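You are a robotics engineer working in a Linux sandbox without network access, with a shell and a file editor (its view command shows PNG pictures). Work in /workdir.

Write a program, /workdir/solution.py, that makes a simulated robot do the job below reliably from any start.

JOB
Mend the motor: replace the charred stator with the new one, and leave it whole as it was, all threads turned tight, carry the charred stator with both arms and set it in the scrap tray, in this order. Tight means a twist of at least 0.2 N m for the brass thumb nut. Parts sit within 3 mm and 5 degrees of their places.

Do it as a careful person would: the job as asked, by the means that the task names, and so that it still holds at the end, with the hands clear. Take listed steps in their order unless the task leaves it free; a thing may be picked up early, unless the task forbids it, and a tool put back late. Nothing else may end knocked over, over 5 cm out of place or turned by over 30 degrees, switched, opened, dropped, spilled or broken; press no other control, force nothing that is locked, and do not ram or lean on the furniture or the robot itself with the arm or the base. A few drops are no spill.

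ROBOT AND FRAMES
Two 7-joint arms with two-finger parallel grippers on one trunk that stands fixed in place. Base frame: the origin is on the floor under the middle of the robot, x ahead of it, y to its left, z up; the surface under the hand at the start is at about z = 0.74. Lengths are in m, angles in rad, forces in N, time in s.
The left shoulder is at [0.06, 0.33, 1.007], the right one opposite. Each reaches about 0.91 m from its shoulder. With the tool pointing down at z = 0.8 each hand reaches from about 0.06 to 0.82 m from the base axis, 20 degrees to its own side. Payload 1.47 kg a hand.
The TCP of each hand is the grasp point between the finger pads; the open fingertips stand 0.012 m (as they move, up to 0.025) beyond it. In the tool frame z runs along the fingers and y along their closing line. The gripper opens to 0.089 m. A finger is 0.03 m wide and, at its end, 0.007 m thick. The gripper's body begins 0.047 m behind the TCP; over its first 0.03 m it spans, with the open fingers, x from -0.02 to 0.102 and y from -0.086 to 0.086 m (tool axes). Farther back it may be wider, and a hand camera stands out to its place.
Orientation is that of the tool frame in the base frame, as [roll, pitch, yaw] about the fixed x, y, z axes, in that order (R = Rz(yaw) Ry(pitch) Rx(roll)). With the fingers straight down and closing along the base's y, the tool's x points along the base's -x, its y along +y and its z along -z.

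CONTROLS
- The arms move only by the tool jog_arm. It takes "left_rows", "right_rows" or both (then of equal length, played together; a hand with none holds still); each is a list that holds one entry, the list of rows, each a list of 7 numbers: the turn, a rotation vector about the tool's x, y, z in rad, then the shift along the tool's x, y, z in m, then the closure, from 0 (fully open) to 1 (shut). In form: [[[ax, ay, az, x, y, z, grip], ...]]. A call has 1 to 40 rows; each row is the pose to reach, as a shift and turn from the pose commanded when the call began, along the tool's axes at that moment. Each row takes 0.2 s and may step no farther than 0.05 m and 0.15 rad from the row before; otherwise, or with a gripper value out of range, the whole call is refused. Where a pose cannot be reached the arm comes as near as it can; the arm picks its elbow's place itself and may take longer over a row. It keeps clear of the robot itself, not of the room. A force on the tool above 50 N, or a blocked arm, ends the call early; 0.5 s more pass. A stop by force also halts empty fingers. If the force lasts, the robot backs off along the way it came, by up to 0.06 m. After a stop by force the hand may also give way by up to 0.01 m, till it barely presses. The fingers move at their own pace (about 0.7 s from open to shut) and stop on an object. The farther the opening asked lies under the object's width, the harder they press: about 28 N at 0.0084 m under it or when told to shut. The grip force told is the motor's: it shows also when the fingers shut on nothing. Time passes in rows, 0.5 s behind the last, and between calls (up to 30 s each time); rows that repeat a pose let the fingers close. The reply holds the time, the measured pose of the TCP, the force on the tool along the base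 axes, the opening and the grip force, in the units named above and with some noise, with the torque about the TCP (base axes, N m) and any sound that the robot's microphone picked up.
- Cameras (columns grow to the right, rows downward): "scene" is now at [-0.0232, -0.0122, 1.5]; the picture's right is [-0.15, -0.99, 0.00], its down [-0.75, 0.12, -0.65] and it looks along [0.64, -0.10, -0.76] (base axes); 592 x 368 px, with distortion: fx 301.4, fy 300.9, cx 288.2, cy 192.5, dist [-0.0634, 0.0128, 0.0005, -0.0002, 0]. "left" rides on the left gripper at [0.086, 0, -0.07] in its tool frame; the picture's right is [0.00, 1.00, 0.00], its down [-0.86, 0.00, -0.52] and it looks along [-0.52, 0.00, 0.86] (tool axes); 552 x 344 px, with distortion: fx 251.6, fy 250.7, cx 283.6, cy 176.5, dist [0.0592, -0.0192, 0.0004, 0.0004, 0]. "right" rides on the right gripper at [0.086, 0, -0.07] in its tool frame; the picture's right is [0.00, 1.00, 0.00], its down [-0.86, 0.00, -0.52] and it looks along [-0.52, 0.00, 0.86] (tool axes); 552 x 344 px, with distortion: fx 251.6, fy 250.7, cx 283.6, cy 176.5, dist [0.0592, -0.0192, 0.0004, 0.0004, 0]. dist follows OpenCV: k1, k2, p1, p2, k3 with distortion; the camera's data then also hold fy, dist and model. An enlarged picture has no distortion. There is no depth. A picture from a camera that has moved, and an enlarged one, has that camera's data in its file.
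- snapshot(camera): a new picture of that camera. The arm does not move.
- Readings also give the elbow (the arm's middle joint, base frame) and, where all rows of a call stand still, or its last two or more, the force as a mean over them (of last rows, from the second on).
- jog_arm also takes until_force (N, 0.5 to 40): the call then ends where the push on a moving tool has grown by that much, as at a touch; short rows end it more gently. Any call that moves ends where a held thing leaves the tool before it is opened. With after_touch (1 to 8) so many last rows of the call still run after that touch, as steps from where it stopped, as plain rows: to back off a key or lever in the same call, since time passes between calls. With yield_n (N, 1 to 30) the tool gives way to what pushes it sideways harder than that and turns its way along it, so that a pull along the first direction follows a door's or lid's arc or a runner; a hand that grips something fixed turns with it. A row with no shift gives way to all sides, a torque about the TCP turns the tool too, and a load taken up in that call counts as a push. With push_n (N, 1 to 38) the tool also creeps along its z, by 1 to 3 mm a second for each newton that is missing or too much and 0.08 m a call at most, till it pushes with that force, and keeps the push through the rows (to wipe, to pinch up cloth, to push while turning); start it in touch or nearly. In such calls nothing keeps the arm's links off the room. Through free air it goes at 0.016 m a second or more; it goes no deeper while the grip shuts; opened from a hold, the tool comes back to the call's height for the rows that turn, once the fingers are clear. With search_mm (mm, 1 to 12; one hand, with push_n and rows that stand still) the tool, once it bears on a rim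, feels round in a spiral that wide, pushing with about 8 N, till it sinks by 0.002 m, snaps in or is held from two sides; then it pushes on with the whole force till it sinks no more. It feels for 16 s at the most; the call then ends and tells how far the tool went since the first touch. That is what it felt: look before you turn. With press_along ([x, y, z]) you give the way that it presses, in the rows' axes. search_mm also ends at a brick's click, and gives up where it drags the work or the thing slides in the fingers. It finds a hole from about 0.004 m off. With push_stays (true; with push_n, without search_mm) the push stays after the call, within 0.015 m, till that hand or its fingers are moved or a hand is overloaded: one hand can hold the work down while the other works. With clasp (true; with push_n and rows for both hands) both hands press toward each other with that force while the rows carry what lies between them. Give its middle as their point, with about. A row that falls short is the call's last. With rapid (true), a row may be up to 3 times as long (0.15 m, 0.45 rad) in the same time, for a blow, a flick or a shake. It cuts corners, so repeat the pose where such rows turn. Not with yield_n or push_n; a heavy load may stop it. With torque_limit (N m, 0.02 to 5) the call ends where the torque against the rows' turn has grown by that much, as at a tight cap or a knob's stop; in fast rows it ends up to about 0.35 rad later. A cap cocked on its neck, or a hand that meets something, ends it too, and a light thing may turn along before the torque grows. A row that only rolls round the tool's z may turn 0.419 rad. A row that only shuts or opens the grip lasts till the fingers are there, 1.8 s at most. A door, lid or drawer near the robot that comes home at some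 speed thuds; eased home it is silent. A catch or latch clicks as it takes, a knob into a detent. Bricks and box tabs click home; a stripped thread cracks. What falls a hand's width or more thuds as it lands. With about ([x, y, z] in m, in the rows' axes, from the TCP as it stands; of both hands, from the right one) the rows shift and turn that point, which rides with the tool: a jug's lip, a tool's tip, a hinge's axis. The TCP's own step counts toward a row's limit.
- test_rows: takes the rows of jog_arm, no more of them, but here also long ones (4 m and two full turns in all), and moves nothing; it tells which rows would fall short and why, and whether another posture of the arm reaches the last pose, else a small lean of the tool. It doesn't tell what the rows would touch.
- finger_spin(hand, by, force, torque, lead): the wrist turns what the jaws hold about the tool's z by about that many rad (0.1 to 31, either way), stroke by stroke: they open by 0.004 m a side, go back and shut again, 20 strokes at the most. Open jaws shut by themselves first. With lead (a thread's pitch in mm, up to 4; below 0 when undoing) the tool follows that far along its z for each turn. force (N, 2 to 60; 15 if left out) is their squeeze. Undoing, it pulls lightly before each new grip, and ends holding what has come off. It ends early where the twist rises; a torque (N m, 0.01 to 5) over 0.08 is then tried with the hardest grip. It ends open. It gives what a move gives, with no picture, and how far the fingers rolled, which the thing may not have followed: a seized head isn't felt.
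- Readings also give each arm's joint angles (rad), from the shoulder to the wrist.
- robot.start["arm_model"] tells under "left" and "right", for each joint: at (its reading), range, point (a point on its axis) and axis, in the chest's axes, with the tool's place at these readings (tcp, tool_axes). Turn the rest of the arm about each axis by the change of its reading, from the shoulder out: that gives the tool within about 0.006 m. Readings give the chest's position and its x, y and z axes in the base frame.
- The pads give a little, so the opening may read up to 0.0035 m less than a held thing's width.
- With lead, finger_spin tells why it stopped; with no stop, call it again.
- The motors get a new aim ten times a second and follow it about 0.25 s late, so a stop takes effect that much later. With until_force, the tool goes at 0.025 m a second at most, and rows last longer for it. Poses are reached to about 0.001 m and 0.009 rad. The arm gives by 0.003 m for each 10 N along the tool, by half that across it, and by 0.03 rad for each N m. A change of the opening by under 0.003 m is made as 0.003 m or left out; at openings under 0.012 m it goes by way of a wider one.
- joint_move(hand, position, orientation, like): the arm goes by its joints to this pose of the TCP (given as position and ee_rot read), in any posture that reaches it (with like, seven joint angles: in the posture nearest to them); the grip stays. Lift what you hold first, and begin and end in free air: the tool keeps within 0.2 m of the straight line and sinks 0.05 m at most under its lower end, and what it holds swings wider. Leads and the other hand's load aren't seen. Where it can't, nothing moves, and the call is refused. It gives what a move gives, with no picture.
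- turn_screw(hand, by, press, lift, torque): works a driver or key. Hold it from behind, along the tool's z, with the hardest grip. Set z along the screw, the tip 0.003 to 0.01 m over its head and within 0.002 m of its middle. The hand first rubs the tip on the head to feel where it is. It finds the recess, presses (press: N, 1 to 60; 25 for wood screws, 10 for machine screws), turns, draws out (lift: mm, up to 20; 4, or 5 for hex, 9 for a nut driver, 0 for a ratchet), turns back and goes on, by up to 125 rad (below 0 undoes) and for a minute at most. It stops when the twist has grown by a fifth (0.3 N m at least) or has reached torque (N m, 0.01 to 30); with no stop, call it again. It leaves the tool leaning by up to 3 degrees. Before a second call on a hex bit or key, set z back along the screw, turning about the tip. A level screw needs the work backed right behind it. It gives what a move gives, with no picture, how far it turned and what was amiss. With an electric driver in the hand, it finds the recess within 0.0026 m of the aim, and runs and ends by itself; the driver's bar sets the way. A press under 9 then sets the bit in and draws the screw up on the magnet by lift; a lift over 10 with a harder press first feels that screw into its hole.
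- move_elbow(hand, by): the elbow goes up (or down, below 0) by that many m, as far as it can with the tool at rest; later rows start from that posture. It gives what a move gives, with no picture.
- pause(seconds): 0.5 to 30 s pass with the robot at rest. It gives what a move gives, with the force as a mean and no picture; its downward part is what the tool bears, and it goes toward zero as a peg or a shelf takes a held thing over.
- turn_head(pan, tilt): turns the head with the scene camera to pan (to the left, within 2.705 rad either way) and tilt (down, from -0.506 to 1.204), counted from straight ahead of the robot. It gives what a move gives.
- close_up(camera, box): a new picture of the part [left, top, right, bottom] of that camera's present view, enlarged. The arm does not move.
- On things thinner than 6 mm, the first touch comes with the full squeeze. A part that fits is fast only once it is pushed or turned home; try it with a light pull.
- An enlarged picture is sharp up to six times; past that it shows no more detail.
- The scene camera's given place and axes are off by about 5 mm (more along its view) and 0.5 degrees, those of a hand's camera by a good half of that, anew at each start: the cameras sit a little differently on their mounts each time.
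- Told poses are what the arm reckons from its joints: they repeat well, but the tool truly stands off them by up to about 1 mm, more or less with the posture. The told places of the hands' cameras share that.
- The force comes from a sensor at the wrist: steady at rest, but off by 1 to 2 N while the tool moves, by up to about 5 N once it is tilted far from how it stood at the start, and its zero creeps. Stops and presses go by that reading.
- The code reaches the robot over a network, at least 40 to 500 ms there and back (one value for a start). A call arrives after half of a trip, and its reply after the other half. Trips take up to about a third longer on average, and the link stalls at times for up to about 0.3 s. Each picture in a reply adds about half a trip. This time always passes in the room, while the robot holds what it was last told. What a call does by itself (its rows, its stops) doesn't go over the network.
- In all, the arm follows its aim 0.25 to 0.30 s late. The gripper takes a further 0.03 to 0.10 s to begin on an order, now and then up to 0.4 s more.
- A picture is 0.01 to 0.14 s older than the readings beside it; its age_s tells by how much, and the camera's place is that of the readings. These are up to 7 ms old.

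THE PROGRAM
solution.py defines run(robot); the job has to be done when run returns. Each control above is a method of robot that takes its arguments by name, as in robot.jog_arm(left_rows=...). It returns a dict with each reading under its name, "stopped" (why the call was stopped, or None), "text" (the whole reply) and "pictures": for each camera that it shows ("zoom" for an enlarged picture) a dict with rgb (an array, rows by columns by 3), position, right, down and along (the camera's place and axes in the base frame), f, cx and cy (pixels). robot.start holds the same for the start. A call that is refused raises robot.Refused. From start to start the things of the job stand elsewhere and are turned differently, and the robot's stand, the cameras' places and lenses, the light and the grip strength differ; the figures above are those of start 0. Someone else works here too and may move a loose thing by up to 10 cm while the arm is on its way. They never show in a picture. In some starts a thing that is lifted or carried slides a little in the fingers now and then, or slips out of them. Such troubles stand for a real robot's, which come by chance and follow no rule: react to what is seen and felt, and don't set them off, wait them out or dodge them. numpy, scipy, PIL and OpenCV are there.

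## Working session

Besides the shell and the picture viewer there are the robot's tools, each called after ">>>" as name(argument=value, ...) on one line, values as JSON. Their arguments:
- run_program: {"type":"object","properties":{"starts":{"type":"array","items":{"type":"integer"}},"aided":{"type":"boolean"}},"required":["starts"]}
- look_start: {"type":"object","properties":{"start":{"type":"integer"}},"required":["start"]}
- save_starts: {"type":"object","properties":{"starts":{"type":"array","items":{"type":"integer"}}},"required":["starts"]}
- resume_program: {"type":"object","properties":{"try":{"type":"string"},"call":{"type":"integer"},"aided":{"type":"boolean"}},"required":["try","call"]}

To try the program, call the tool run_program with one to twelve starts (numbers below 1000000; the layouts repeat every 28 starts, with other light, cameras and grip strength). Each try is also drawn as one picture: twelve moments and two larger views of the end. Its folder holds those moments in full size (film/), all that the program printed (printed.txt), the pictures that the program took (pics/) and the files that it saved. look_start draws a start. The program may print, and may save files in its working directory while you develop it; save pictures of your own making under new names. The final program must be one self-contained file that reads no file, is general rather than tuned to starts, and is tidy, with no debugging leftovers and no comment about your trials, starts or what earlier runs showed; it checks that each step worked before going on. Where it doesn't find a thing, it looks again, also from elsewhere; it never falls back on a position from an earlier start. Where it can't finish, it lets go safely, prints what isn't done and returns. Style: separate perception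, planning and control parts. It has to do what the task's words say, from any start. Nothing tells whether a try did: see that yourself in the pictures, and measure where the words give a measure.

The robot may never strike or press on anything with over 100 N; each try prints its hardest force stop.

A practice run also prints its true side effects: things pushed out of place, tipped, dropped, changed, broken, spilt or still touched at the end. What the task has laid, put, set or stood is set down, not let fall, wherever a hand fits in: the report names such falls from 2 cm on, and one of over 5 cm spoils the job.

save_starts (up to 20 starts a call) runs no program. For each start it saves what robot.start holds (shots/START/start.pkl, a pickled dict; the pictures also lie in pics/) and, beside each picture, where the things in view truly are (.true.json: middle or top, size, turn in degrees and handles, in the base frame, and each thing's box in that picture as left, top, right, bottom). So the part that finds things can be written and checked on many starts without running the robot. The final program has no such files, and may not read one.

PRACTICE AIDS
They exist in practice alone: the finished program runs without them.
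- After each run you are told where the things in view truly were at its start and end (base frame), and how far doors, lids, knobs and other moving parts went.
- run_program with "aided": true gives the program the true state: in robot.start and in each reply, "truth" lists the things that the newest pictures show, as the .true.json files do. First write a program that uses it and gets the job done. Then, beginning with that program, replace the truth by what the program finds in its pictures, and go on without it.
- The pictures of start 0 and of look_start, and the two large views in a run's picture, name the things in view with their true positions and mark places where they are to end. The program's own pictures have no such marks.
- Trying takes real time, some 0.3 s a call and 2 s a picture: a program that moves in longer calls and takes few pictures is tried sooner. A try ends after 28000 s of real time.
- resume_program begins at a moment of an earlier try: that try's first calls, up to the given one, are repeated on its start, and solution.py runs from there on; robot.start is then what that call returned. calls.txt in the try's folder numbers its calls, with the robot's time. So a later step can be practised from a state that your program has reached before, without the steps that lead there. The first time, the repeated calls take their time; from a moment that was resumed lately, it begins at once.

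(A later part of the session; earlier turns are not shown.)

```bash
cd /workdir && wc -l src/*.py && cat src/00_head.py src/10_see.py
```

```text
   82 src/00_head.py
  315 src/10_see.py
  297 src/20_plan.py
  383 src/30_control.py
  454 src/40_job.py
 1531 total
"""Mend the fan motor: swap its charred stator for the new one and scrap the charred one.

The file has four parts: perception (pictures to places), planning (places to poses), control
(poses to robot calls) and the job, which runs the steps in their order and checks each one.
Lengths are in m, angles in rad, forces in N. Places are in the robot's base frame, and the place
of a round thing is the middle of its top.
"""
from contextlib import suppress
from dataclasses import dataclass, replace

import cv2
import numpy as np
from scipy.optimize import least_squares
from scipy.spatial.transform import Rotation

UP = np.array([0.0, 0.0, 1.0])
THIRD = 2 * np.pi / 3

# Sizes of the things. A name that ends in _Z is the height of a top above the floor.
TABLE_Z = 0.74
MOTOR_RADIUS, STUD_CIRCLE = 0.098, 0.088
RIM_Z, FLANGE_Z, BEARING_Z, STUD_Z = 0.793, 0.797, 0.810, 0.811
NUT_Z, HUB_Z, SHAFT_Z = 0.825, 0.829, 0.865
NUT_HEIGHT, BEARING_HEIGHT, COVER_HEIGHT, STATOR_HEIGHT = 0.028, 0.011, 0.036, 0.12
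STATOR_RADIUS, STATOR_WEIGHT, COVER_WEIGHT = 0.076, 17.0, 3.2
BLOCK_RADIUS, BLOCK_Z, BLOCK_LIFT = 0.045, 0.77, 0.014
TRAY_HALF, TRAY_WALL, TRAY_RIM_Z, TRAY_FLOOR_Z = 0.11, 0.003, 0.775, 0.744
LEAD, THREAD_TURN = 0.001 / (2 * np.pi), 40.0  # rise per rad, and the turn from loose to seated
TIGHT = 0.2  # N m


class Trouble(Exception):
    """A step that could not be done."""


def unit(angle):
    """The level unit vector with this bearing."""
    return np.array([np.cos(angle), np.sin(angle), 0.0])


def wrap(angle, period=2 * np.pi):
    return (angle + period / 2) % period - period / 2


def at_height(points, z):
    return np.asarray(points) * [1, 1, 0] + z * UP


def apart(a, b):
    """The level distance between points."""
    return np.linalg.norm((np.asarray(a) - b)[..., :2], axis=-1)


def direction(start, end):
    """The bearing of the way from start to end."""
    way = np.asarray(end) - start
    return np.arctan2(way[..., 1], way[..., 0])


def triad(centre, yaw, z):
    """The three places on the stud circle."""
    return [at_height(centre + STUD_CIRCLE * unit(yaw + k * THIRD), z) for k in range(3)]


@dataclass(frozen=True)
class Tray:
    """The square tray; its yaw lies within 45 degrees of straight ahead."""

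    middle: np.ndarray
    yaw: float

    @property
    def axes(self):
        """The normals of its far wall and of its left wall."""
        return np.array([unit(self.yaw), unit(self.yaw + np.pi / 2)])

    def distance(self, points):
        beyond = np.abs((np.asarray(points) - self.middle) @ self.axes.T) - TRAY_HALF
        return np.linalg.norm(np.maximum(beyond, 0), axis=-1)

    def slid(self, legs):
        return Tray(self.middle + np.asarray(legs) @ self.axes, self.yaw)


# ------------------------------------------------------------------------------------------------
# Perception
# ------------------------------------------------------------------------------------------------

# Tones (log brightness, redness, yellowness) less those of the table's wood, and their spreads.
MAROON = (-0.43, 0.34, -0.165), (0.35, 0.14, 0.10)
ZINC = (-0.22, -0.19, -0.25), (0.30, 0.08, 0.08)
WINDINGS = (-0.90, 0.00, -0.15), (0.50, 0.30, 0.25)
WOOD = (0.0, 0.0, 0.0), (0.35, 0.08, 0.08)

# Round things as level circles: radius, height above the thing's top, and whether the picture
# turns brighter (1), darker (-1) or either (0) outward across the circle.
SHAFT_END = ((0.0045, 0.0, 1), (0.0075, 0.0, 0))
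NUT = ((0.0030, 0.0, 1), (0.0120, 0.0, 0))
STUD = ((0.0020, 0.0, 0), (0.0030, -0.001, 0))
HOLE = ((0.0040, 0.0, 0),)
BEARING = ((0.0083, 0.0, 1), (0.0168, 0.0, 0))
COVER = ((0.0085, 0.0, 0), (0.0225, -0.0035, 0), (MOTOR_RADIUS, FLANGE_Z - HUB_Z, 0))
HOUSING = ((0.078, -0.001, 0), (0.085, 0.0, 0), (0.0945, 0.0, 0), (MOTOR_RADIUS, 0.0, 0))
STATOR = SHAFT_END + ((STATOR_RADIUS, -0.08, 0),)
MOTOR = SHAFT_END + ((MOTOR_RADIUS, FLANGE_Z - SHAFT_Z, 0),)
BLOCK = ((0.0085, 0.0, 1), (BLOCK_RADIUS, 0.0, 0))
LEAST_SCORE = 0.33


class View:
    """A picture with its camera; mount corrects the told place (3) and axes (3) of the camera."""

    def __init__(self, picture, mount=np.zeros(6)):
        self.picture = picture
        told = np.array([picture["right"], picture["down"], picture["along"]], float).T
        self.position = np.array(picture["position"], float) + told @ mount[:3]
        self.axes = told @ Rotation.from_rotvec(mount[3:]).as_matrix()

    def project(self, points):
        local = (np.asarray(points) - self.position) @ self.axes
        depth = np.maximum(local[..., 2], 1e-3)
        x, y = np.clip(local[..., 0] / depth, -1.6, 1.6), np.clip(local[..., 1] / depth, -1.6, 1.6)
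        k1, k2, p1, p2, k3 = self.picture.get("dist", (0, 0, 0, 0, 0))
        r2 = x * x + y * y
        k = 1 + r2 * (k1 + r2 * (k2 + r2 * k3))
        u = x * k + 2 * p1 * x * y + p2 * (r2 + 2 * x * x)
        v = y * k + p1 * (r2 + 2 * y * y) + 2 * p2 * x * y
        f = self.picture["f"]
        return np.stack([f * u + self.picture["cx"],
                         self.picture.get("fy", f) * v + self.picture["cy"]], -1)

    def shows(self, points, margin=2):
        pixels = self.project(points)
        size = np.array(self.picture["rgb"].shape[1::-1])
        return np.all((pixels >= margin) & (pixels <= size - 1 - margin), -1)

    def colours(self, points):
        """The colours at a two-dimensional array of points."""
        pixels = self.project(points).astype(np.float32)
        rgb = np.asarray(self.picture["rgb"], np.float32)
        return np.maximum(cv2.remap(rgb, pixels, None, cv2.INTER_CUBIC, None, cv2.BORDER_REPLICATE), 0)

    def tones(self, points):
        logs = np.log(self.colours(points) + 4)
        return np.stack([logs.mean(-1), logs[..., 0] - logs[..., 1], logs[..., 1] - logs[..., 2]], -1)

    def pixel_size(self, point):
        return float((point - self.position) @ self.axes[:, 2]) / self.picture["f"]


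def level_grid(centre, half, step):
    """A square of level points round the centre; its first index runs along x."""
    ticks = np.arange(-int(half / step), int(half / step) + 1) * step
    return centre + np.stack(np.broadcast_arrays(ticks[:, None], ticks[None, :], 0.0), -1)


def mean_under(image, kernel):
    kernel = np.asarray(kernel, np.float32)
    return cv2.filter2D(image.astype(np.float32), -1, kernel / np.abs(kernel).sum(),
                        borderType=cv2.BORDER_CONSTANT)


def likeness(tones, wood, kind):
    return np.exp(-0.5 * (((tones - wood - kind[0]) / kind[1]) ** 2).sum(-1))


def peak(score):
    return np.unravel_index(np.argmax(score), score.shape)


def square_size(offsets, yaw):
    """Half the side of the square of this yaw on which each offset lies."""
    return np.maximum(np.abs(offsets @ unit(yaw)), np.abs(offsets @ unit(yaw + np.pi / 2)))


class Survey:
    """The table as the head sees it, good to a few centimetres."""

    STEP = 0.004

    def __init__(self, view):
        self.view = view
        self.grid = level_grid(np.array([0.65, -0.05, TABLE_Z]), 0.8, self.STEP)
        self.shown = view.shows(self.grid) & (np.abs(self.grid[..., 0] - 0.68) < 0.36)
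        self.tones = view.tones(self.grid)
        tones = self.tones[self.shown & (np.abs(self.grid[..., 1]) < 0.5)]
        tones = tones[tones[:, 2] > np.median(tones[:, 2])]
        self.wood = np.median(tones[tones[:, 0] > np.median(tones[:, 0])], 0)
        self.bare = likeness(self.tones, self.wood, WOOD) * self.shown
        self.around = level_grid(np.zeros(3), 0.2, self.STEP)

    def _layer(self, z, kind):
        return likeness(self.view.tones(self.grid + (z - TABLE_Z) * UP), self.wood, kind) * self.shown

    def _disc(self, z, kind, radius, allowed=True):
        """The best disc of this kind that has bare wood before and beside it."""
        distance = np.linalg.norm(self.around, axis=-1)
        before = (np.abs(distance - radius - 0.03) < 0.015) & (self.around[..., 0] < 0)
        score = (mean_under(self._layer(z, kind), distance < radius)
                 * np.sqrt(np.maximum(mean_under(self.bare, before), 0)) * allowed)
        best = peak(score)
        return self.grid[best].copy() if score[best] > 0.25 else None

    def motor(self):
        return self._disc(0.80, MAROON, MOTOR_RADIUS)

    def stator(self, others):
        """The stator that stands free, apart from the other things."""
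        allowed = np.all([apart(self.grid, other) > 0.14 for other in others], 0)
        return self._disc(0.79, WINDINGS, STATOR_RADIUS, allowed)

    def tray(self):
        zinc = self._layer(0.76, ZINC)
        found = []
        for yaw in np.radians(np.arange(-45, 45, 5)):
            size = square_size(self.around, yaw)
            corners = (size < TRAY_HALF) & (np.linalg.norm(self.around, axis=-1) > TRAY_HALF)
            score = (mean_under(zinc, size < TRAY_HALF) * mean_under(zinc, corners)
                     * mean_under(self.bare, np.abs(size - TRAY_HALF - 0.02) < 0.01))
            found.append((score.max(), yaw, self.grid[peak(score)].copy()))
        score, yaw, middle = max(found, key=lambda f: f[0])
        return Tray(middle, yaw) if score > 0.05 else None

    def front_edge(self, motor):
        """How far the table reaches from the motor's middle toward the robot."""
        reach = np.arange(MOTOR_RADIUS + 0.04, 0.4, 0.002)
        across = np.linspace(-0.3, 0.3, 61)
        points = motor + np.stack(np.broadcast_arrays(-reach[:, None], across[None, :], 0.0), -1)
        brightness = np.percentile(self.view.tones(points)[..., 0], 70, axis=1)
        darker = np.flatnonzero(brightness < np.maximum.accumulate(brightness) - 0.16)
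        return reach[darker[0] if len(darker) else -1]


def ring_scores(view, rings, grid, step):
    """For each point of a level grid, how well the rings round it lie on edges (up to 1)."""
    middle = grid[len(grid) // 2, len(grid) // 2]
    faint = 0.02 * step / view.pixel_size(middle)
    total = 0.0
    for radius, rise, sign in rings:
        pad = int(radius / step) + 3
        plane = level_grid(middle + rise * UP, (len(grid) // 2 + pad + 0.5) * step, step)
        tones = cv2.GaussianBlur(view.tones(plane), (0, 0), 0.8) * view.shows(plane)[..., None]
        gx, gy = np.gradient(tones, axis=(0, 1)) * cv2.erode(view.shows(plane).astype(np.uint8), None)[..., None]
        offsets = level_grid(np.zeros(3), (pad + 0.5) * step, step)
        band = np.maximum(1 - np.abs(np.linalg.norm(offsets, axis=-1) - radius) / step, 0)
        angle = np.arctan2(offsets[..., 1], offsets[..., 0])
        if sign:
            size = sign * np.sqrt(gx[..., 0] ** 2 + gy[..., 0] ** 2 + 4 * faint ** 2)
            parts = (gx[..., 0] / size, np.cos(angle)), (gy[..., 0] / size, np.sin(angle))
        else:
            size = (gx ** 2 + gy ** 2).sum(-1) + faint ** 2
            parts = (((gx ** 2 - gy ** 2).sum(-1) / size, np.cos(2 * angle)),
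                     (2 * (gx * gy).sum(-1) / size, np.sin(2 * angle)))
        for field, wave in parts:
            total = total + mean_under(field, band * wave)[pad:-pad, pad:-pad] * np.abs(band * wave).sum() / band.sum()
    return total / len(rings)


def edge_offsets(view, points, normals, sign, width):
    """How far along each normal the nearest strong edge lies, and how strong it is."""
    ticks = np.linspace(-width, width, 25)
    samples = points[:, None] + ticks[None, :, None] * normals[:, None]
    slope = np.gradient(cv2.GaussianBlur(view.colours(samples), (7, 1), 1.5), axis=1)
    strength = np.maximum(sign * slope.mean(-1), 0) if sign else np.linalg.norm(slope, axis=-1) / 1.7
    best = np.argmax(strength * np.exp(-(ticks / width) ** 2), 1)
    top = strength[np.arange(len(points)), best]
    near = np.maximum(strength - 0.6 * top[:, None], 0) * (np.abs(np.arange(25) - best[:, None]) <= 5) + 1e-9
    return near @ ticks / near.sum(1), top / (top + 1.5) * view.shows(points, 4)


def robust_solve(matrix, values, weights, priors, scale):
    """Least squares that drops outliers; priors are the spreads of the unknowns about zero."""
    trust = weights
    for _ in range(6):
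        normal = matrix.T @ (matrix * trust[:, None]) + np.diag((scale / np.asarray(priors)) ** 2)
        solution = np.linalg.solve(normal, matrix.T @ (values * trust))
        trust = weights / (1 + ((values - matrix @ solution) / scale) ** 2) ** 2
    return solution


def fit_rings(view, rings, centre, z_spread=1e-5):
    """Move the centre till the rings lie on the picture's edges to a fraction of a pixel."""
    centre = np.array(centre, float)
    for _ in range(3):
        pixel, rows, values, weights = view.pixel_size(centre), [], [], []
        for index, (radius, rise, sign) in enumerate(rings):
            count = int(np.clip(2 * np.pi * radius / pixel, 36, 240))
            normals = np.array([unit(a) for a in np.arange(count) * 2 * np.pi / count])
            points = centre + rise * UP + radius * normals
            width = min(max(3 * pixel, 0.05 * min(radius, 0.012)), 0.7 * radius)
            offsets, strength = edge_offsets(view, points, normals, sign, width)
            rays = points - view.position
            rows.append(np.c_[normals[:, :2], -(rays * normals).sum(1) / rays[:, 2],
                              np.tile(np.eye(len(rings))[index], (count, 1))])
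            values.append(offsets)
            weights.append(strength)
        centre += robust_solve(np.vstack(rows), np.concatenate(values), np.concatenate(weights),
                               [0.01, 0.01, z_spread] + [0.0002] * len(rings), 0.5 * pixel)[:3]
    return centre


def find_rings(view, rings, guess, span, others=()):
    """The place of a round thing within span of the guess and apart from the others, or None."""
    if not view.shows(guess, -150):
        return None
    radii = [ring[0] for ring in rings]
    step = max(0.7 * view.pixel_size(guess), min(max(radii) / 30, 0.0004), min(radii) / 60)
    grid = level_grid(guess, span, step)
    scores = ring_scores(view, rings, grid, step)
    for other in others:
        scores[apart(grid, other) < 0.02] = 0
    best = peak(scores)
    return fit_rings(view, rings, grid[best]) if scores[best] > LEAST_SCORE else None


def find_triad(view, rings, centre):
    """The yaw of three round things on the stud circle about the centre."""
    step = 0.7 * view.pixel_size(centre)
    grid = level_grid(centre, STUD_CIRCLE + 0.004, step)
    slack = np.ones((2 * int(0.0012 / step) + 1,) * 2)
    scores = cv2.dilate(ring_scores(view, rings, grid, step).astype(np.float32), slack)
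    yaws = np.arange(-THIRD / 2, THIRD / 2, 0.002)
    angles = yaws[:, None] + THIRD * np.arange(3)
    cells = np.rint(STUD_CIRCLE / step * np.array([np.cos(angles), np.sin(angles)])).astype(int)
    total = scores[tuple(cells + len(grid) // 2)].sum(1)
    return yaws[np.argmax(np.convolve(np.tile(total, 3), np.ones(9), "same")[len(yaws):-len(yaws)])]


def triad_yaw(centre, guess, points):
    """The yaw that the points found on the stud circle give, or None if there are none."""
    errors = [wrap(direction(centre, point) - guess, THIRD) for point in points
              if point is not None and abs(apart(point, centre) - STUD_CIRCLE) < 0.0025]
    return guess + np.median(errors) if errors else None


def find_tray(view, guess, span, turn):
    """The tray by the line between its grey rim and the warm wood round it, or None."""
    step, middle = 0.003, at_height(guess.middle, TRAY_RIM_Z)
    grid, around = level_grid(middle, span + 0.18, step), level_grid(np.zeros(3), 0.18, step)
    warmth, shown = view.tones(grid)[..., 1:].sum(-1), view.shows(grid)
    warmth = np.clip(warmth, *np.percentile(warmth[shown], [10, 70]))
    warmth = (warmth - (warmth.min() + warmth.max()) / 2) * shown
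    found = []
    for yaw in guess.yaw + np.arange(-turn, turn, 0.03):
        beyond = square_size(around, yaw) - TRAY_HALF
        score = mean_under(warmth, np.sign(beyond) * (np.abs(beyond) < 0.012)) * (apart(grid, middle) < span)
        found.append((score.max(), yaw, grid[peak(score)]))
    score, yaw, middle = max(found, key=lambda f: f[0])
    if score < 0.06:
        return None
    for width in (0.007, 0.005, 0.004):
        normals = np.repeat([unit(yaw + k * np.pi / 2) for k in range(4)], 40, 0)
        along = np.tile(np.linspace(-0.085, 0.085, 40), 4)
        points = middle + TRAY_HALF * normals + along[:, None] * np.cross(UP, normals)
        offsets, strength = edge_offsets(view, points, normals, 0, width)
        *shift, twist, _ = robust_solve(np.c_[normals[:, :2], -along, np.ones(len(along))], offsets,
                                        strength, [0.01, 0.01, 0.1, 0.003], 0.0015)
        middle, yaw = middle + [*shift, 0], yaw + twist
    return Tray(at_height(middle, TABLE_Z), wrap(yaw, np.pi / 2))


def crossing(rays):
    """The point nearest to rays, each given by two points."""
    matrix, values = np.zeros((3, 3)), np.zeros(3)
    for origin, through in rays:
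        way = (through - origin) / np.linalg.norm(through - origin)
        across = np.eye(3) - np.outer(way, way)
        matrix, values = matrix + across, values + across @ origin
    return np.linalg.solve(matrix, values)


def fit_mount(pictures, shaft, yaw):
    """How a hand camera sits on its mount, from pictures of the shut motor at several rolls.

    Gives the mount, the motor's middle and its yaw, or None if too few marks were seen.
    """
    def marks(centre, turn, play=np.zeros(3)):
        return [at_height(centre + play, SHAFT_Z)] + triad(centre, turn, NUT_Z)

    seen = []
    for picture in pictures:
        view = View(picture)
        for index, mark in enumerate(marks(shaft, yaw)):
            found = find_rings(view, NUT if index else SHAFT_END, mark, 0.012)
            if found is not None:
                seen.append((picture, index, view.project(found)))

    def misses(x):
        points = marks(shaft + [*x[6:8], 0], yaw + x[8], np.r_[x[9:], 0])
        pixels = [View(picture, x[:6]).project(points[index]) - pixel for picture, index, pixel in seen]
        return np.r_[x / ([0.003] * 3 + [0.006] * 3 + [0.05, 0.05, 0.5, 0.0003, 0.0003]), np.ravel(pixels) / 0.3]

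    rough = least_squares(misses, np.zeros(11), x_scale=0.001, loss="soft_l1")
    fit = least_squares(misses, rough.x, x_scale=0.001, loss="cauchy", f_scale=2.0)
    if np.sum(np.linalg.norm(fit.fun[11:].reshape(-1, 2), axis=1) < 2.5) < 8:
        return None
    return fit.x[:6], shaft + [*fit.x[6:8], 0], yaw + fit.x[8]
```

```bash
cd /workdir && cat src/20_plan.py src/30_control.py
```

```text
# ------------------------------------------------------------------------------------------------
# Planning
# ------------------------------------------------------------------------------------------------

SIDE = {"left": 1, "right": -1}
OPEN = 0.089
REACH = 0.628  # from shoulder to wrist, a little short of a straight arm
WRIST_TURN = 2.85  # of the heading, either way from the arm's bearing
TRAVEL_Z = 0.935  # a hand at this height clears all that stands on the table
CAMERA, CAMERA_LEAN = np.array([0.086, 0.0, -0.07]), 0.54  # at this lean it looks straight down
FREE_SHIFT = 0.03  # what was moved no farther than this needs no putting back

# The gripper's knuckles, body and camera as balls in the tool frame: x, y, z, radius.
GRIPPER = np.array([[0, 0.04, -0.06, 0.022], [0, -0.04, -0.06, 0.022], [0, 0, -0.10, 0.04],
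                    [0.05, 0, -0.072, 0.025], [0.085, 0, -0.072, 0.025], [0.085, 0, -0.10, 0.025]])


class Pose:
    """A pose of the tool. The camera stands out toward the heading, the fingers lean that way by
    lean, and roll turns the tool about the fingers' axis. The position may be many points."""

    def __init__(self, position, heading, lean=0.0, roll=0.0):
        self.position, self.angles = np.array(position, float), np.array([heading, lean, roll], float)
        self.axes = Rotation.from_euler("ZYZ", [heading, np.pi - lean, np.pi + roll]).as_matrix()

    def shifted(self, shift):
        return Pose(self.position + shift, *self.angles)

    def backed(self, distance):
        return self.shifted(-distance * self.axes[:, 2])

    def blend(self, other, share):
        return Pose(self.position + share * (other.position - self.position),
                    *(self.angles + share * (other.angles - self.angles)))


def shoulder(hand):
    return np.array([0.06, 0.33 * SIDE[hand], 1.007])


def bearing(hand, points):
    return direction(shoulder(hand), points)


def stretch(hand, pose):
    """How far the wrist is from the shoulder at this pose; infinite where it cannot turn so far."""
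    axis = pose.axes[:, 2]
    way = pose.position - 0.2468 * axis - shoulder(hand)
    length = np.hypot(way @ axis, np.linalg.norm(np.cross(way, axis), axis=-1) - 0.076)
    return np.where(np.abs(pose.angles[0] - bearing(hand, pose.position)) < WRIST_TURN, length, np.inf)


def within_reach(hand, pose, limit=REACH + 0.012):
    """The pose, drawn toward the shoulder if it lies too far out."""
    while limit < stretch(hand, pose) < np.inf:
        pose = pose.shifted(-0.002 * unit(bearing(hand, pose.position)))
    return pose


def room(pose, posts):
    """The gap between the gripper and the nearest post; a post is its top's middle and a radius."""
    balls = pose.position + GRIPPER[:, :3] @ pose.axes.T
    gaps = [np.hypot(np.maximum(apart(balls, top) - radius, 0), np.maximum(balls[:, 2] - top[2], 0))
            - GRIPPER[:, 3] for top, radius in posts]
    return np.min(gaps, initial=1.0)


def look_pose(hand, target, rise=0.0, aside=0.0):
    """The pose at which the hand's camera looks straight down on the target, or beside it."""
    heading = bearing(hand, target)
    camera = at_height(target, max(target[2] + 0.165, 1.005) + rise) + aside * unit(heading + np.pi / 2)
    pose = Pose(camera, heading, CAMERA_LEAN)
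    return within_reach(hand, pose.shifted(-pose.axes @ CAMERA), REACH)


def calibration_pose(hand, shaft, roll):
    """A pose that points the fingers at the motor, so that it stays in view at any roll."""
    poses = [Pose(at_height(shaft, HUB_Z), bearing(hand, shaft), lean, roll).backed(0.14)
             for lean in np.arange(0.2, 0.75, 0.05)]
    return next((pose for pose in poses if stretch(hand, pose) < REACH), poses[-1])


@dataclass(frozen=True)
class Pinch:
    """How one hand holds an upright thing of this width, with the fingers down to this depth."""

    hand: str
    width: float
    depth: float
    lean: float = 0.0
    turn: float = 0.0  # of the hand's heading from the thing's
    gap: float = 0.006  # between each open finger and the thing

    def pose(self, top, heading):
        heading = heading + self.turn
        ahead = 0.015 * np.cos(self.lean) * np.clip(1.3 * self.lean, 0, 0.65)
        tips = top + ahead * unit(heading) + (0.015 * abs(np.sin(self.lean)) - self.depth) * UP
        beyond = np.interp(self.width, [0.025, 0.045, 0.06, OPEN], [0.025, 0.0235, 0.021, 0.0123])
        return Pose(tips, heading, self.lean).backed(beyond)


NUT_PINCH = Pinch("right", 0.0245, 0.0155, gap=0.005)
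BEARING_PINCH = Pinch("right", 0.035, 0.009)
COVER_PINCH = Pinch("left", 0.045, 0.018, gap=0.008)
SHAFT_PINCH = Pinch("right", 0.015, 0.04, gap=0.012)
WALL_PINCH = Pinch("left", TRAY_WALL, 0.014, gap=0.0065)


def both_hands(upper):
    """The grip in which both hands hold a stator's shaft from opposite sides, one over the other."""
    return tuple(replace(SHAFT_PINCH, hand=hand, turn=0.0 if hand == "left" else -np.pi,
                         depth=0.0306 if hand == upper else 0.0645,
                         lean=-np.pi / 4 if hand == upper else -np.pi / 6) for hand in SIDE)


BOTH_HEADINGS = np.radians(np.arange(45, 136, 5))


def effort(grip, places, heading):
    """The greatest stretch of an arm that holds a thing at each of these places in turn."""
    return np.max([stretch(pinch.hand, pinch.pose(top, heading)) for pinch in grip for top in places], 0)


def best_heading(grip, places, headings, posts=()):
    """The heading that keeps the arms in reach and the grippers off the posts, and its merit."""
    def merit(heading):
        spare = REACH - effort(grip, places, heading)
        gap = min(room(pinch.pose(places[0], heading).backed(back), posts)
                  for pinch in grip for back in (0.0, 0.03, 0.06))
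        return 3 * min(spare, 0) + min(gap - 0.015, 0) + 0.02 * min(spare, 0.04) - 1e-5 * abs(heading - middle)

    middle = np.mean(headings)
    heading = max(headings, key=merit)
    return heading, merit(heading)


def free_heading(pinch, places, posts):
    """The best heading for one hand on a round thing."""
    return best_heading((pinch,), places, bearing(pinch.hand, places[0]) + np.linspace(-2.4, 2.4, 33), posts)[0]


def leaning(pinch, places, headings=None):
    """The pinch with the least lean that reaches all the places, at all the headings if given."""
    for lean in np.arange(0.0, 0.71, 0.05):
        pinch = replace(pinch, lean=lean)
        if all(effort((pinch,), [top], heading) < REACH for top in places
               for heading in headings or [bearing(pinch.hand, top)]):
            break
    return pinch


def nearer_hand(point):
    return min(SIDE, key=lambda hand: apart(shoulder(hand), point))


def plan_strokes(nut, least=0.85):
    """The pinch that turns this nut, and the least and greatest heading of its strokes."""
    hand = nearer_hand(nut)
    ahead, places = bearing(hand, nut), [at_height(nut, NUT_Z + 0.02)]
    pinch = leaning(replace(NUT_PINCH, hand=hand), places, [ahead - least, ahead + least])
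    for half in np.arange(2.4, 0.3, -0.05):
        if max(effort((pinch,), places, ahead + side * half) for side in (-1, 1)) < REACH:
            break
    half = min(half, 1.0) if pinch.lean else half
    return pinch, ahead - half, ahead + half


def plan_carry(start, goal, height, posts):
    """The two-hand grip for a stator's way from start to goal, and its heading at both ends."""
    plans = []
    for upper in SIDE:
        grip = both_hands(upper)
        (first, merit), (last, other) = [best_heading(grip, [top, at_height(top, height)], BOTH_HEADINGS, posts)
                                         for top in (start, goal)]
        plans.append((merit + other, grip, first, last))
    merit, *plan = max(plans, key=lambda p: p[0])
    if merit < -0.05:
        raise Trouble("the hands cannot both reach the stator's shaft")
    return plan


def spiral(step, turns):
    """Level shifts to feel for a hole with, nearest first."""
    return [np.zeros(3)] + [ring * step * unit(2 * np.pi * k / (6 * ring))
                            for ring in range(1, turns + 1) for k in range(6 * ring)]


STAND_Z = TABLE_Z + STATOR_HEIGHT  # of a stator that stands on the table
SCRAP_Z = TRAY_FLOOR_Z + STATOR_HEIGHT
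COVER_OFF_Z, BEARING_OFF_Z = SHAFT_Z + 0.012 + COVER_HEIGHT, SHAFT_Z + 0.008 + BEARING_HEIGHT
OVER_MOTOR_Z, OVER_TRAY_Z = STUD_Z + 0.008 + STATOR_HEIGHT, TRAY_RIM_Z + 0.012 + STATOR_HEIGHT


def two_hands_reach(points, low, high, moved=True):
    """Whether both hands reach a stator's shaft at these points, with more to spare if it has yet
    to be moved there."""
    places = [at_height(points, low), at_height(points, high)]
    efforts = [effort(both_hands(upper), places, heading) for upper in SIDE for heading in BOTH_HEADINGS]
    return np.min(efforts, 0) < np.where(moved, REACH - 0.003, REACH + 0.006)


def scrap_place(tray):
    """Where in the tray the stator goes: toward the right arm, which has the longer way."""
    return at_height(tray.middle - 0.02 * tray.axes[1], SCRAP_Z)


class Bench:
    """What is known of the table: the things on it and the spots kept free for later steps."""

    def __init__(self, motor, stator, tray, depth):
        self.motor, self.yaw, self.tray, self.cover = motor, 0.0, tray, None
        self.depth, self.front = depth, motor[0] - depth  # of the table before the motor; its edge
        self.stators = {"new": stator}  # those outside the motor
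        self.parked = {}  # nuts and the bearing
        self.kept = {}

    def posts(self, *without):
        """What a gripper could meet above the table, but for the things at the given places."""
        posts = [(at_height(self.motor, SHAFT_Z), 0.008), (at_height(self.motor, HUB_Z), 0.023),
                 (at_height(self.motor, BEARING_Z), 0.075), (at_height(self.motor, FLANGE_Z), MOTOR_RADIUS)]
        posts += [(at_height(stud, STUD_Z if index in self.parked else NUT_Z), 0.012)
                  for index, stud in enumerate(triad(self.motor, self.yaw, 0.0))]
        for top in self.stators.values():
            posts += [(top, 0.008), (top - 0.07 * UP, STATOR_RADIUS)]
        return [post for post in posts if all(apart(post[0], place) > 0.01 for place in without)]

    def note_stud(self, place):
        """The motor stands loose, and work on a nut may turn it a little."""
        self.yaw += wrap(direction(self.motor, place) - self.yaw, THIRD)

    def on_table(self, points):
        """How far the points lie behind the table's front edge."""
        return points[..., 0] - self.front

    def tray_moves(self, discs):
        """All slides of the tray, along its two axes in turn, that bring it in reach of both hands."""
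        ticks = [0.01 * k for k in range(-18, 11) if abs(k) != 1]
        moves = np.array([[a, b] for a in ticks for b in ticks])
        places = np.array([scrap_place(self.tray.slid(legs)) for legs in moves])
        for legs, reached in zip(moves, two_hands_reach(places, SCRAP_Z, OVER_TRAY_Z, moves.any(1))):
            way = [self.tray.slid(legs * share) for share in ((0.5, 0), (1, 0), (1, 0.5), (1, 1))]
            corner = TRAY_HALF * np.abs(self.tray.axes[:, 0]).sum()
            gap = min([min(tray.distance(top) - radius for top, radius in discs) for tray in way]
                      + [self.on_table(tray.middle) - corner + 0.04 for tray in way])
            if reached:
                yield legs, gap

    def plan_tray(self):
        """The slide of the tray, and with it a spot where the charred stator can wait."""
        if "charred" in self.stators:
            spots = self.stators["charred"][None]
            discs, free = [(self.motor, MOTOR_RADIUS), (spots[0], STATOR_RADIUS)], np.ones(1)
        else:
            spots = level_grid(at_height(self.motor, STAND_Z) + [-0.13, 0.1, 0], 0.15, 0.005).reshape(-1, 3)
            spots = spots[(spots[:, 0] < self.motor[0] - 0.03) & two_hands_reach(spots, STAND_Z, OVER_MOTOR_Z)]
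            free = np.minimum(apart(spots, self.motor) - MOTOR_RADIUS - STATOR_RADIUS, self.on_table(spots) - 0.01)
            free = np.minimum(free, apart(spots, self.stators["new"]) - 2 * STATOR_RADIUS - 0.1)
            discs = [(self.motor, MOTOR_RADIUS)]
        plans = []
        for legs, gap in self.tray_moves(discs):
            gaps = np.minimum(free, self.tray.slid(legs).distance(spots) - STATOR_RADIUS)
            best = np.argmax(np.minimum(gaps, 0.025) + 0.002 * spots[:, 1])
            cost = 0.04 * np.linalg.norm(legs) + 0.002 * np.count_nonzero(legs)
            plans.append((min(gap, gaps[best], 0.02) - cost, legs, spots[best]))
        if not plans:
            raise Trouble("the tray cannot be brought in reach of both hands")
        return max(plans, key=lambda plan: plan[0])[1:]

    def plan_stage(self):
        """The nearest spot at which both hands reach the new stator; its own if they do there."""
        start = self.stators["new"]
        if two_hands_reach(start, start[2], OVER_MOTOR_Z, moved=False):
            return start
        spots = level_grid(start, 0.3, 0.005).reshape(-1, 3)
        reached = two_hands_reach(spots, start[2], OVER_MOTOR_Z)
        discs = [(self.motor, MOTOR_RADIUS + 0.005)] + [(top, 0.018) for top in self.parked.values()]
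        discs += [(top, STATOR_RADIUS) for name, top in self.stators.items() if name != "new"]
        gap = self.on_table(spots) - BLOCK_RADIUS
        for share in (0.4, 0.7, 1.0):
            for top, radius in discs:
                gap = np.minimum(gap, apart(start + share * (spots - start), top) - radius - STATOR_RADIUS)
        return spots[np.argmax(np.minimum(gap, 0.015) - 0.1 * apart(spots, start) + reached)]

    def plan_park(self, pinch, height):
        """A free spot before the motor for a small part of this height."""
        spots = level_grid(at_height(self.motor, TABLE_Z + height), 0.34, 0.005).reshape(-1, 3)
        spots = spots[(spots[:, 0] < self.motor[0] - 0.11) & (self.on_table(spots) > 0.028)]
        discs = [(self.motor, MOTOR_RADIUS)] + [(top, 0.008) for top in self.parked.values()]
        discs += [(top, STATOR_RADIUS) for top in (*self.stators.values(), *self.kept.values())]
        gap = np.min([apart(spots, top) - radius for top, radius in discs] + [self.tray.distance(spots)], 0)
        cramped = np.maximum(0.47 - apart(spots, shoulder(pinch.hand)), 0)
        across = np.maximum(-SIDE[pinch.hand] * spots[:, 1] - 0.13, 0)
        merit = np.minimum(gap, 0.042) - 0.02 * apart(spots, self.kept["charred"]) - 0.1 * (cramped + across)
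        return next(spot for spot in spots[np.argsort(-merit)]
                    if effort((pinch,), [spot], bearing(pinch.hand, spot)) < REACH)


# ------------------------------------------------------------------------------------------------
# Control
# ------------------------------------------------------------------------------------------------

class Slip(Trouble):
    """The fingers do not have the thing as they should have it."""
< truncated lines 306-370 >
...angles), (position, axes)
                return
        self.command = self.aim.position, self.aim.axes

    def line(self, goal, step=0.04, width=None, start=None):
        start = start or self.aim
        count = int(np.ceil(max(np.linalg.norm(goal.position - start.position) / step,
                                np.abs(goal.angles - start.angles).sum() / 0.13, 1)))
        return [(start.blend(goal, k / count), self.width if width is None else width) for k in range(1, count + 1)]

    def route(self, goal, width=None):
        """A path that rises, crosses above all that stands on the table, and comes down."""
        height = min(max(self.aim.position[2], goal.position[2]), TRAVEL_Z)
        if apart(self.aim.position, goal.position) > 0.1 or np.abs(goal.angles - self.aim.angles).max() > 0.2 \
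                or height < TRAVEL_Z - 0.04:
            height = TRAVEL_Z
        over = [pose.shifted(max(height - pose.position[2], 0) * UP) for pose in (self.aim, goal)]
        path = []
        for start, end in zip([self.aim] + over, over + [goal]):
            if np.any(start.position != end.position) or end is goal or np.any(start.angles != end.angles):
                path += self.line(end, 0.03, width, start)
        return [(within_reach(self.hand, pose), opening) for pose, opening in path]

    def go(self, goal, width=None):
        path = self.route(goal, width)
        self.rig.play({self: path + path[-1:]})

    def travel(self, goal, width=None, plain=False):
        """Go to a pose. If the arm falls short, or ends up twisted where it should be plain, it is
        straightened and goes again."""
        if self.resting:
            self.straighten()
        try:
            self.go(goal, width)
            joints = self.read("joint angles")
            if not plain or (abs(joints[2]) < 1.6 and abs(joints[4]) < 2.2):
                return
        except Short:
            pass
        self.straighten()
        self.go(goal, width)

    def straighten(self):
        """Undo the twist that the arm's joints gather as they go. At this pose the upper arm stands
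        upright, so the joints can turn against each other while the tool stays where it is."""
        robot, pose = self.rig.robot, Pose([0.53, 0.33 * SIDE[self.hand], 1.0], 0.0)
        self.resting = False
        with suppress(Short):
            self.go(pose)
        if self.misses(pose) or np.abs(self.read("joint angles")[::2]).max() > 0.7:
            robot.move_elbow(hand=self.hand, by=0.3)
            self.rig.reply = robot.joint_move(hand=self.hand, position=pose.position.tolist(),
                                              orientation=[np.pi, 0.0, 0.0], like=[0, 0, 0, 2.0, 0, 1.2, 0])
            self.aim, self.command = pose, (pose.position, pose.axes)

    def trim(self, shift, turn):
        """Count part of an error as an error of the command, which the next rows then make good."""
        self.command = (self.command[0] + 0.6 * np.clip(shift, -0.004, 0.004),
                        Rotation.from_rotvec(0.6 * np.clip(turn, -0.02, 0.02)).as_matrix() @ self.command[1])

    def view(self, point=None, radius=None):
        """A new view of the hand's camera, enlarged round the point if one is given."""
        if point is not None:
            lens = dict(self.lens, position=self.position + self.axes @ self.lens_place,
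                        **{name: self.axes @ axis for name, axis in self.lens_axes.items()})
            view, size = View(lens, self.mount), np.array(lens["rgb"].shape[1::-1])
            half = size / 2 * max(2 * radius / view.pixel_size(point) / size[1], 1 / 5)
            if half[1] < 0.4 * size[1]:
                middle = np.clip(view.project(point), half, size - half)
                box = [int(x) for x in (*(middle - half), *(middle + half))]
                return View(self.rig.robot.close_up(camera=self.hand, box=box)["pictures"]["zoom"], self.mount)
        return View(self.rig.picture(self.hand), self.mount)


class Rig:
    """The robot with its two arms."""

    def __init__(self, robot):
        self.robot, self.reply, self.astray = robot, robot.start, False
        self.arms = {hand: Arm(self, hand) for hand in SIDE}

    def picture(self, camera):
        return self.robot.snapshot(camera=camera)["pictures"][camera]

    def play(self, paths, **options):
        """Play the arms' paths together; true if they ended at a touch that was asked for."""
        length = max(len(path) for path in paths.values())
        paths = {arm: path + path[-1:] * (length - len(path)) for arm, path in paths.items()}
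        for first in range(0, length, 37):
            parts = {arm: path[first:first + 37] for arm, path in paths.items()}
            rows = {f"{arm.hand}_rows": [arm.rows(part, 4 if self.astray else 1)] for arm, part in parts.items()}
            self.reply = self.robot.jog_arm(**rows, **options)
            stopped = self.reply["stopped"]
            short = "out of reach" in self.reply["text"] and any(arm.misses(part[-1][0]) for arm, part in parts.items())
            for arm, part in parts.items():
                arm.arrive(part, stopped or ("out of reach" if short else None))
            touched = bool(stopped) and "asked" in stopped
            self.astray = not touched and bool(stopped or short)
            if touched:
                return True
            if stopped:
                raise (Slip if "left the tool" in stopped else Trouble)(stopped.split(";")[0])
            if short:
                raise Short("an arm does not reach its place")
        return False

    def stand(self, arms, rows=1):
        self.play({arm: [(arm.aim, arm.width)] * rows for arm in arms})

    def settle(self, arms):
        """Correct the commands till the free arms stand where they are meant to."""
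        for _ in range(3):
            errors = {arm: arm.error(arm.aim) for arm in arms}
            if all(np.abs(shift).max() < 0.0004 and np.abs(turn).max() < 0.005 for shift, turn in errors.values()):
                return
            for arm in arms:
                arm.trim(*errors[arm])
            self.stand(arms)
        if any(arm.misses(arm.aim) for arm in arms):
            raise Short("an arm does not come to its place")

    def withdraw(self, *hands):
        """Bring these hands back beside the trunk, where they are out of the way and out of sight."""
        arms = [self.arms[hand] for hand in hands if not self.arms[hand].resting]
        goals = {arm: Pose([0.27, 0.39 * SIDE[arm.hand], 1.02], np.clip(arm.aim.angles[0], -2.0, 2.0)) for arm in arms}
        try:
            if arms:
                self.play({arm: arm.route(goals[arm], OPEN) for arm in arms})
        except Short:
            for arm in arms:
                arm.travel(goals[arm], OPEN)
        for arm in arms:
            arm.resting = True

    def use(self, hand):
        """This hand's arm, with the other one out of its way."""
        self.withdraw(*(other for other in SIDE if other != hand))
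        return self.arms[hand]


class Hold:
    """A thing in one hand or in both. It is steered by its top and by its heading."""

    def __init__(self, rig, grip, top, heading):
        self.rig, self.top, self.heading = rig, np.array(top), heading
        self.pinches = {rig.arms[pinch.hand]: pinch for pinch in grip}
        self.tare, self.shut, self.origin = np.zeros(3), False, (self.top, heading)

    @property
    def force(self):
        return sum(arm.force for arm in self.pinches) - self.tare

    def _width(self, arm):
        return 0.0 if self.shut else self.pinches[arm].width + 2 * self.pinches[arm].gap

    def _follow(self, places, **options):
        """Move through places, each a top and a heading; true if a touch ended the move."""
        paths = {arm: [(pinch.pose(*place), self._width(arm)) for place in places]
                 for arm, pinch in self.pinches.items()}
        try:
            return self.rig.play(paths, **options)
        finally:
            self._take_note()

    def _take_note(self):
        arm, pinch = next(iter(self.pinches.items()))
        self.heading = arm.aim.angles[0] - pinch.turn
        self.top = np.mean([arm.aim.position - pinch.pose(np.zeros(3), self.heading).position
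                            for arm, pinch in self.pinches.items()], 0)

    def move(self, top=None, heading=None, step=0.01, turn=0.135, **options):
        top, heading = self.top if top is None else top, self.heading if heading is None else heading
        count = int(np.ceil(max(np.linalg.norm(top - self.top) / step, abs(heading - self.heading) / turn, 1)))
        return self._follow([(self.top + k / count * (top - self.top), self.heading + k / count * (heading - self.heading))
                             for k in range(1, count + 1)], **options)

    def jaws(self, shut):
        self.shut = shut
        self._follow([(self.top, self.heading)])

    @property
    def error(self):
        """How far the thing stands from where it is meant to, by the arms' own reckoning."""
        return np.mean([arm.error(arm.aim)[0] for arm in self.pinches], 0)

    def trim(self):
        """Correct the commands for the next move; two hands on one thing get the same correction."""
        shift = self.error
        for arm in self.pinches:
            arm.trim(shift, arm.error(arm.aim)[1] if len(self.pinches) == 1 else np.zeros(3))

    def check(self):
        """Make sure by the openings that the thing is between the fingers."""
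        for arm, pinch in self.pinches.items():
            if abs(arm.read("gripper_width") - pinch.width) > 0.0045:
                raise Slip(f"the {arm.hand} hand has not got hold of it")

    def take(self):
        """Come in along the fingers, feeling for anything in the way, and shut them."""
        poses = {arm: pinch.pose(self.top, self.heading) for arm, pinch in self.pinches.items()}
        for arm in sorted(poses, key=lambda a: a.aim.position[0], reverse=True):
            arm.travel(poses[arm].backed(0.06), self._width(arm), plain=True)
        self.rig.settle(list(poses))
        if self.rig.play({arm: arm.line(pose, 0.005) for arm, pose in poses.items()}, until_force=5):
            if any(np.linalg.norm(arm.position - pose.position) > 0.004 for arm, pose in poses.items()):
                raise Slip("something is in the fingers' way")
        self.rig.settle(list(poses))
        self.rig.stand(poses, 3)
        self.tare = self.tare + self.force
        self.jaws(True)
        self.check()

    def release(self):
        """Open the fingers and draw them back along their own axis."""
        self.shut = False
        self.rig.play({arm: [(arm.aim, self._width(arm))] * 2 + arm.line(arm.aim.backed(0.06), 0.012, self._width(arm))
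                       for arm in self.pinches})

    def weigh(self):
        self.rig.stand(self.pinches, 3)
        return -self.force[2]

    def lift(self, z, weight=0.0):
        """Raise the thing straight up to this height; a heavy one is weighed as soon as it is off."""
        self.move(self.top + 0.012 * UP, step=0.002)
        if weight and not 0.8 * weight - 1 < self.weigh() < 1.2 * weight + 3:
            raise Slip("the hands do not bear its weight")
        self.move(at_height(self.top, z), step=0.006)
        self.check()

    def carry(self, top, heading):
        """Bring the thing there: one hand goes over the top of all things, two hands go straight."""
        if len(self.pinches) > 1:
            self.move(top, heading, step=0.012, turn=0.05)
        else:
            (arm, pinch), = self.pinches.items()
            try:
                arm.travel(pinch.pose(top, heading), plain=True)
            finally:
                self._take_note()
        self.check()

    def lower(self, z, force=2.5, step=0.0012):
        """Go straight down toward this height; true if the thing touched before it got there."""
        return self.move(at_height(self.top, z), step=step, until_force=force)

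    def set_down(self, z):
        """Lower the thing till it stands, which should be with its top at this height."""
        touched = self.lower(z + 0.01, 3.0, 0.004) or self.lower(z - 0.01, 3.0, 0.0015)
        if not touched or abs(self.top[2] - z) > 0.012:
            raise Trouble("it does not stand where it should")

    def creep(self, z, force=2.5, stages=(0.004, 0.002, 0.0)):
        """Lower the thing to this height in stages, so that the arms' drag is made good on the way."""
        for stage in stages:
            if z + stage < self.top[2] - 0.0005:
                if self.lower(z + stage, force, 0.003):
                    return True
                self.trim()
        return False

    def feed(self, gate, shifts, force=2.5):
        """Lower the thing past the height at which it could catch. If it does, try it shifted."""
        middle = self.top
        for index, shift in enumerate(shifts):
            if index:
                over = max(self.top[2], gate) + 0.004
                self._follow([(at_height(place, over), self.heading) for place in (self.top, middle + shift)])
                self.check()
            if not (self.creep(gate + 0.002, force, (0.0,) if index else (0.004, 0.002, 0.0))
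                    or self.lower(gate - 0.0045, force)):
                return
        raise Slip("it does not go in")

    def stroke(self, heading, z, **options):
        """Turn a nut to this heading while following it to this height."""
        upright = not any(pinch.lean for pinch in self.pinches.values())
        return self.move(at_height(self.top, z), heading, turn=0.41 if upright or options.get("rapid") else 0.135,
                         **options)

    def regrip(self, heading, z):
        """Open, turn back to this heading and shut again. The side force that the nut puts on the
        fingers tells where its axis is, and the hand gives way to it."""
        force = self.force
        self.jaws(False)
        self._give_way(force - self.force)
        self.stroke(heading, z)
        force = self.force
        self.jaws(True)
        self.check()
        self._give_way(self.force - force)

    def _give_way(self, force):
        self.top = self.top + 0.00012 * at_height(np.clip(force, -5, 5), 0.0)

    def comes_free(self):
        """Pull lightly; if the thing holds fast, go back."""
        top = self.top
        if not self.move(top + 0.0055 * UP, step=0.001, until_force=4):
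            return True
        self.move(top)
        return False

    def twist(self, heading):
        """Turn on to this heading in small steps; gives the greatest twist that the nut took."""
        (arm, pinch), = self.pinches.items()
        twists = []
        for angle in np.linspace(self.heading, heading, int(abs(heading - self.heading) / 0.055))[1:]:
            self.move(heading=angle)
            twists.append((arm.read("moment") + np.cross(arm.position - self.top, self.force))[2])
        return np.convolve(twists, [0.5, 0.5], "valid").max()
```

```bash
cd /workdir && sed -n 1,78p src/30_control.py
```

```text
# ------------------------------------------------------------------------------------------------
# Control
# ------------------------------------------------------------------------------------------------

class Slip(Trouble):
    """The fingers do not have the thing as they should have it."""


class Short(Trouble):
    """An arm did not get as far as it was told to go."""


class Arm:
    """One arm: it turns poses into rows, and keeps count of the pose that was last commanded."""

    def __init__(self, rig, hand):
        self.rig, self.hand, self.width, self.mount = rig, hand, OPEN, np.zeros(6)
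        self.resting, axes = False, self.axes
        self.command = self.position, axes
        heading = bearing(hand, self.position) + SIDE[hand] * self.read("joint angles")[6]
        heading += wrap(np.arctan2(axes[0, 1], -axes[1, 1]) - heading)
        self.aim = Pose(self.position, heading, np.arcsin(axes[:, 2] @ unit(heading)))
        self.lens = rig.reply["pictures"][hand]
        self.lens_place = (self.lens["position"] - self.position) @ axes
        self.lens_axes = {name: self.lens[name] @ axes for name in ("right", "down", "along")}

    def read(self, name):
        return np.array(self.rig.reply[f"{self.hand}_{name}"], float)

    @property
    def position(self):
        return self.read("position")

    @property
    def axes(self):
        return Rotation.from_euler("xyz", self.read("ee_rot")).as_matrix()

    @property
    def force(self):
        return self.read("mean force" if f"{self.hand}_mean force" in self.rig.reply else "force")

    def error(self, pose):
        """The shift and the turn from this pose to the measured one."""
        return self.position - pose.position, Rotation.from_matrix(self.axes @ pose.axes.T).as_rotvec()

    def misses(self, pose):
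        shift, turn = self.error(pose)
        return np.linalg.norm(shift) > 0.008 or np.linalg.norm(turn) > 0.06

    def rows(self, path, lead):
        """The rows for a path, which is a list of poses with the opening at each. The way to the
        first pose is split into lead rows."""
        origin, axes = self.command
        rows, turn = [], np.zeros(3)
        for pose, width in path:
            short = Rotation.from_matrix(axes.T @ pose.axes).as_rotvec()
            long = short * (1 - 2 * np.pi / max(np.linalg.norm(short), 1e-6))
            turn = min((short, long), key=lambda option: np.linalg.norm(option - turn))
            rows.append([float(x) for x in (*turn, *((pose.position - origin) @ axes), 1 - width / OPEN)])
        return [[x * k / lead for x in rows[0][:6]] + rows[0][6:] for k in range(1, lead)] + rows

    def arrive(self, path, stopped):
        """Take note of where a call left the arm: at the path's end, or where it was stopped."""
        poses = [self.aim] + [pose for pose, _ in path]
        self.aim, self.width = path[-1]
        if stopped:
            position, axes = self.position, self.axes
            self.aim = min((a.blend(b, share) for a, b in zip(poses, poses[1:]) for share in np.linspace(0, 1, 11)),
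                           key=lambda p: np.linalg.norm(p.position - position) + 0.02 * np.linalg.norm(p.axes - axes))
            if "row's line" not in stopped:
                self.aim, self.command = Pose(position, *self.aim.angles), (position, axes)
                return
        self.command = self.aim.position, self.aim.axes

    def line(self, goal, step=0.04, width=None, start=None):
        start = start or self.aim
```

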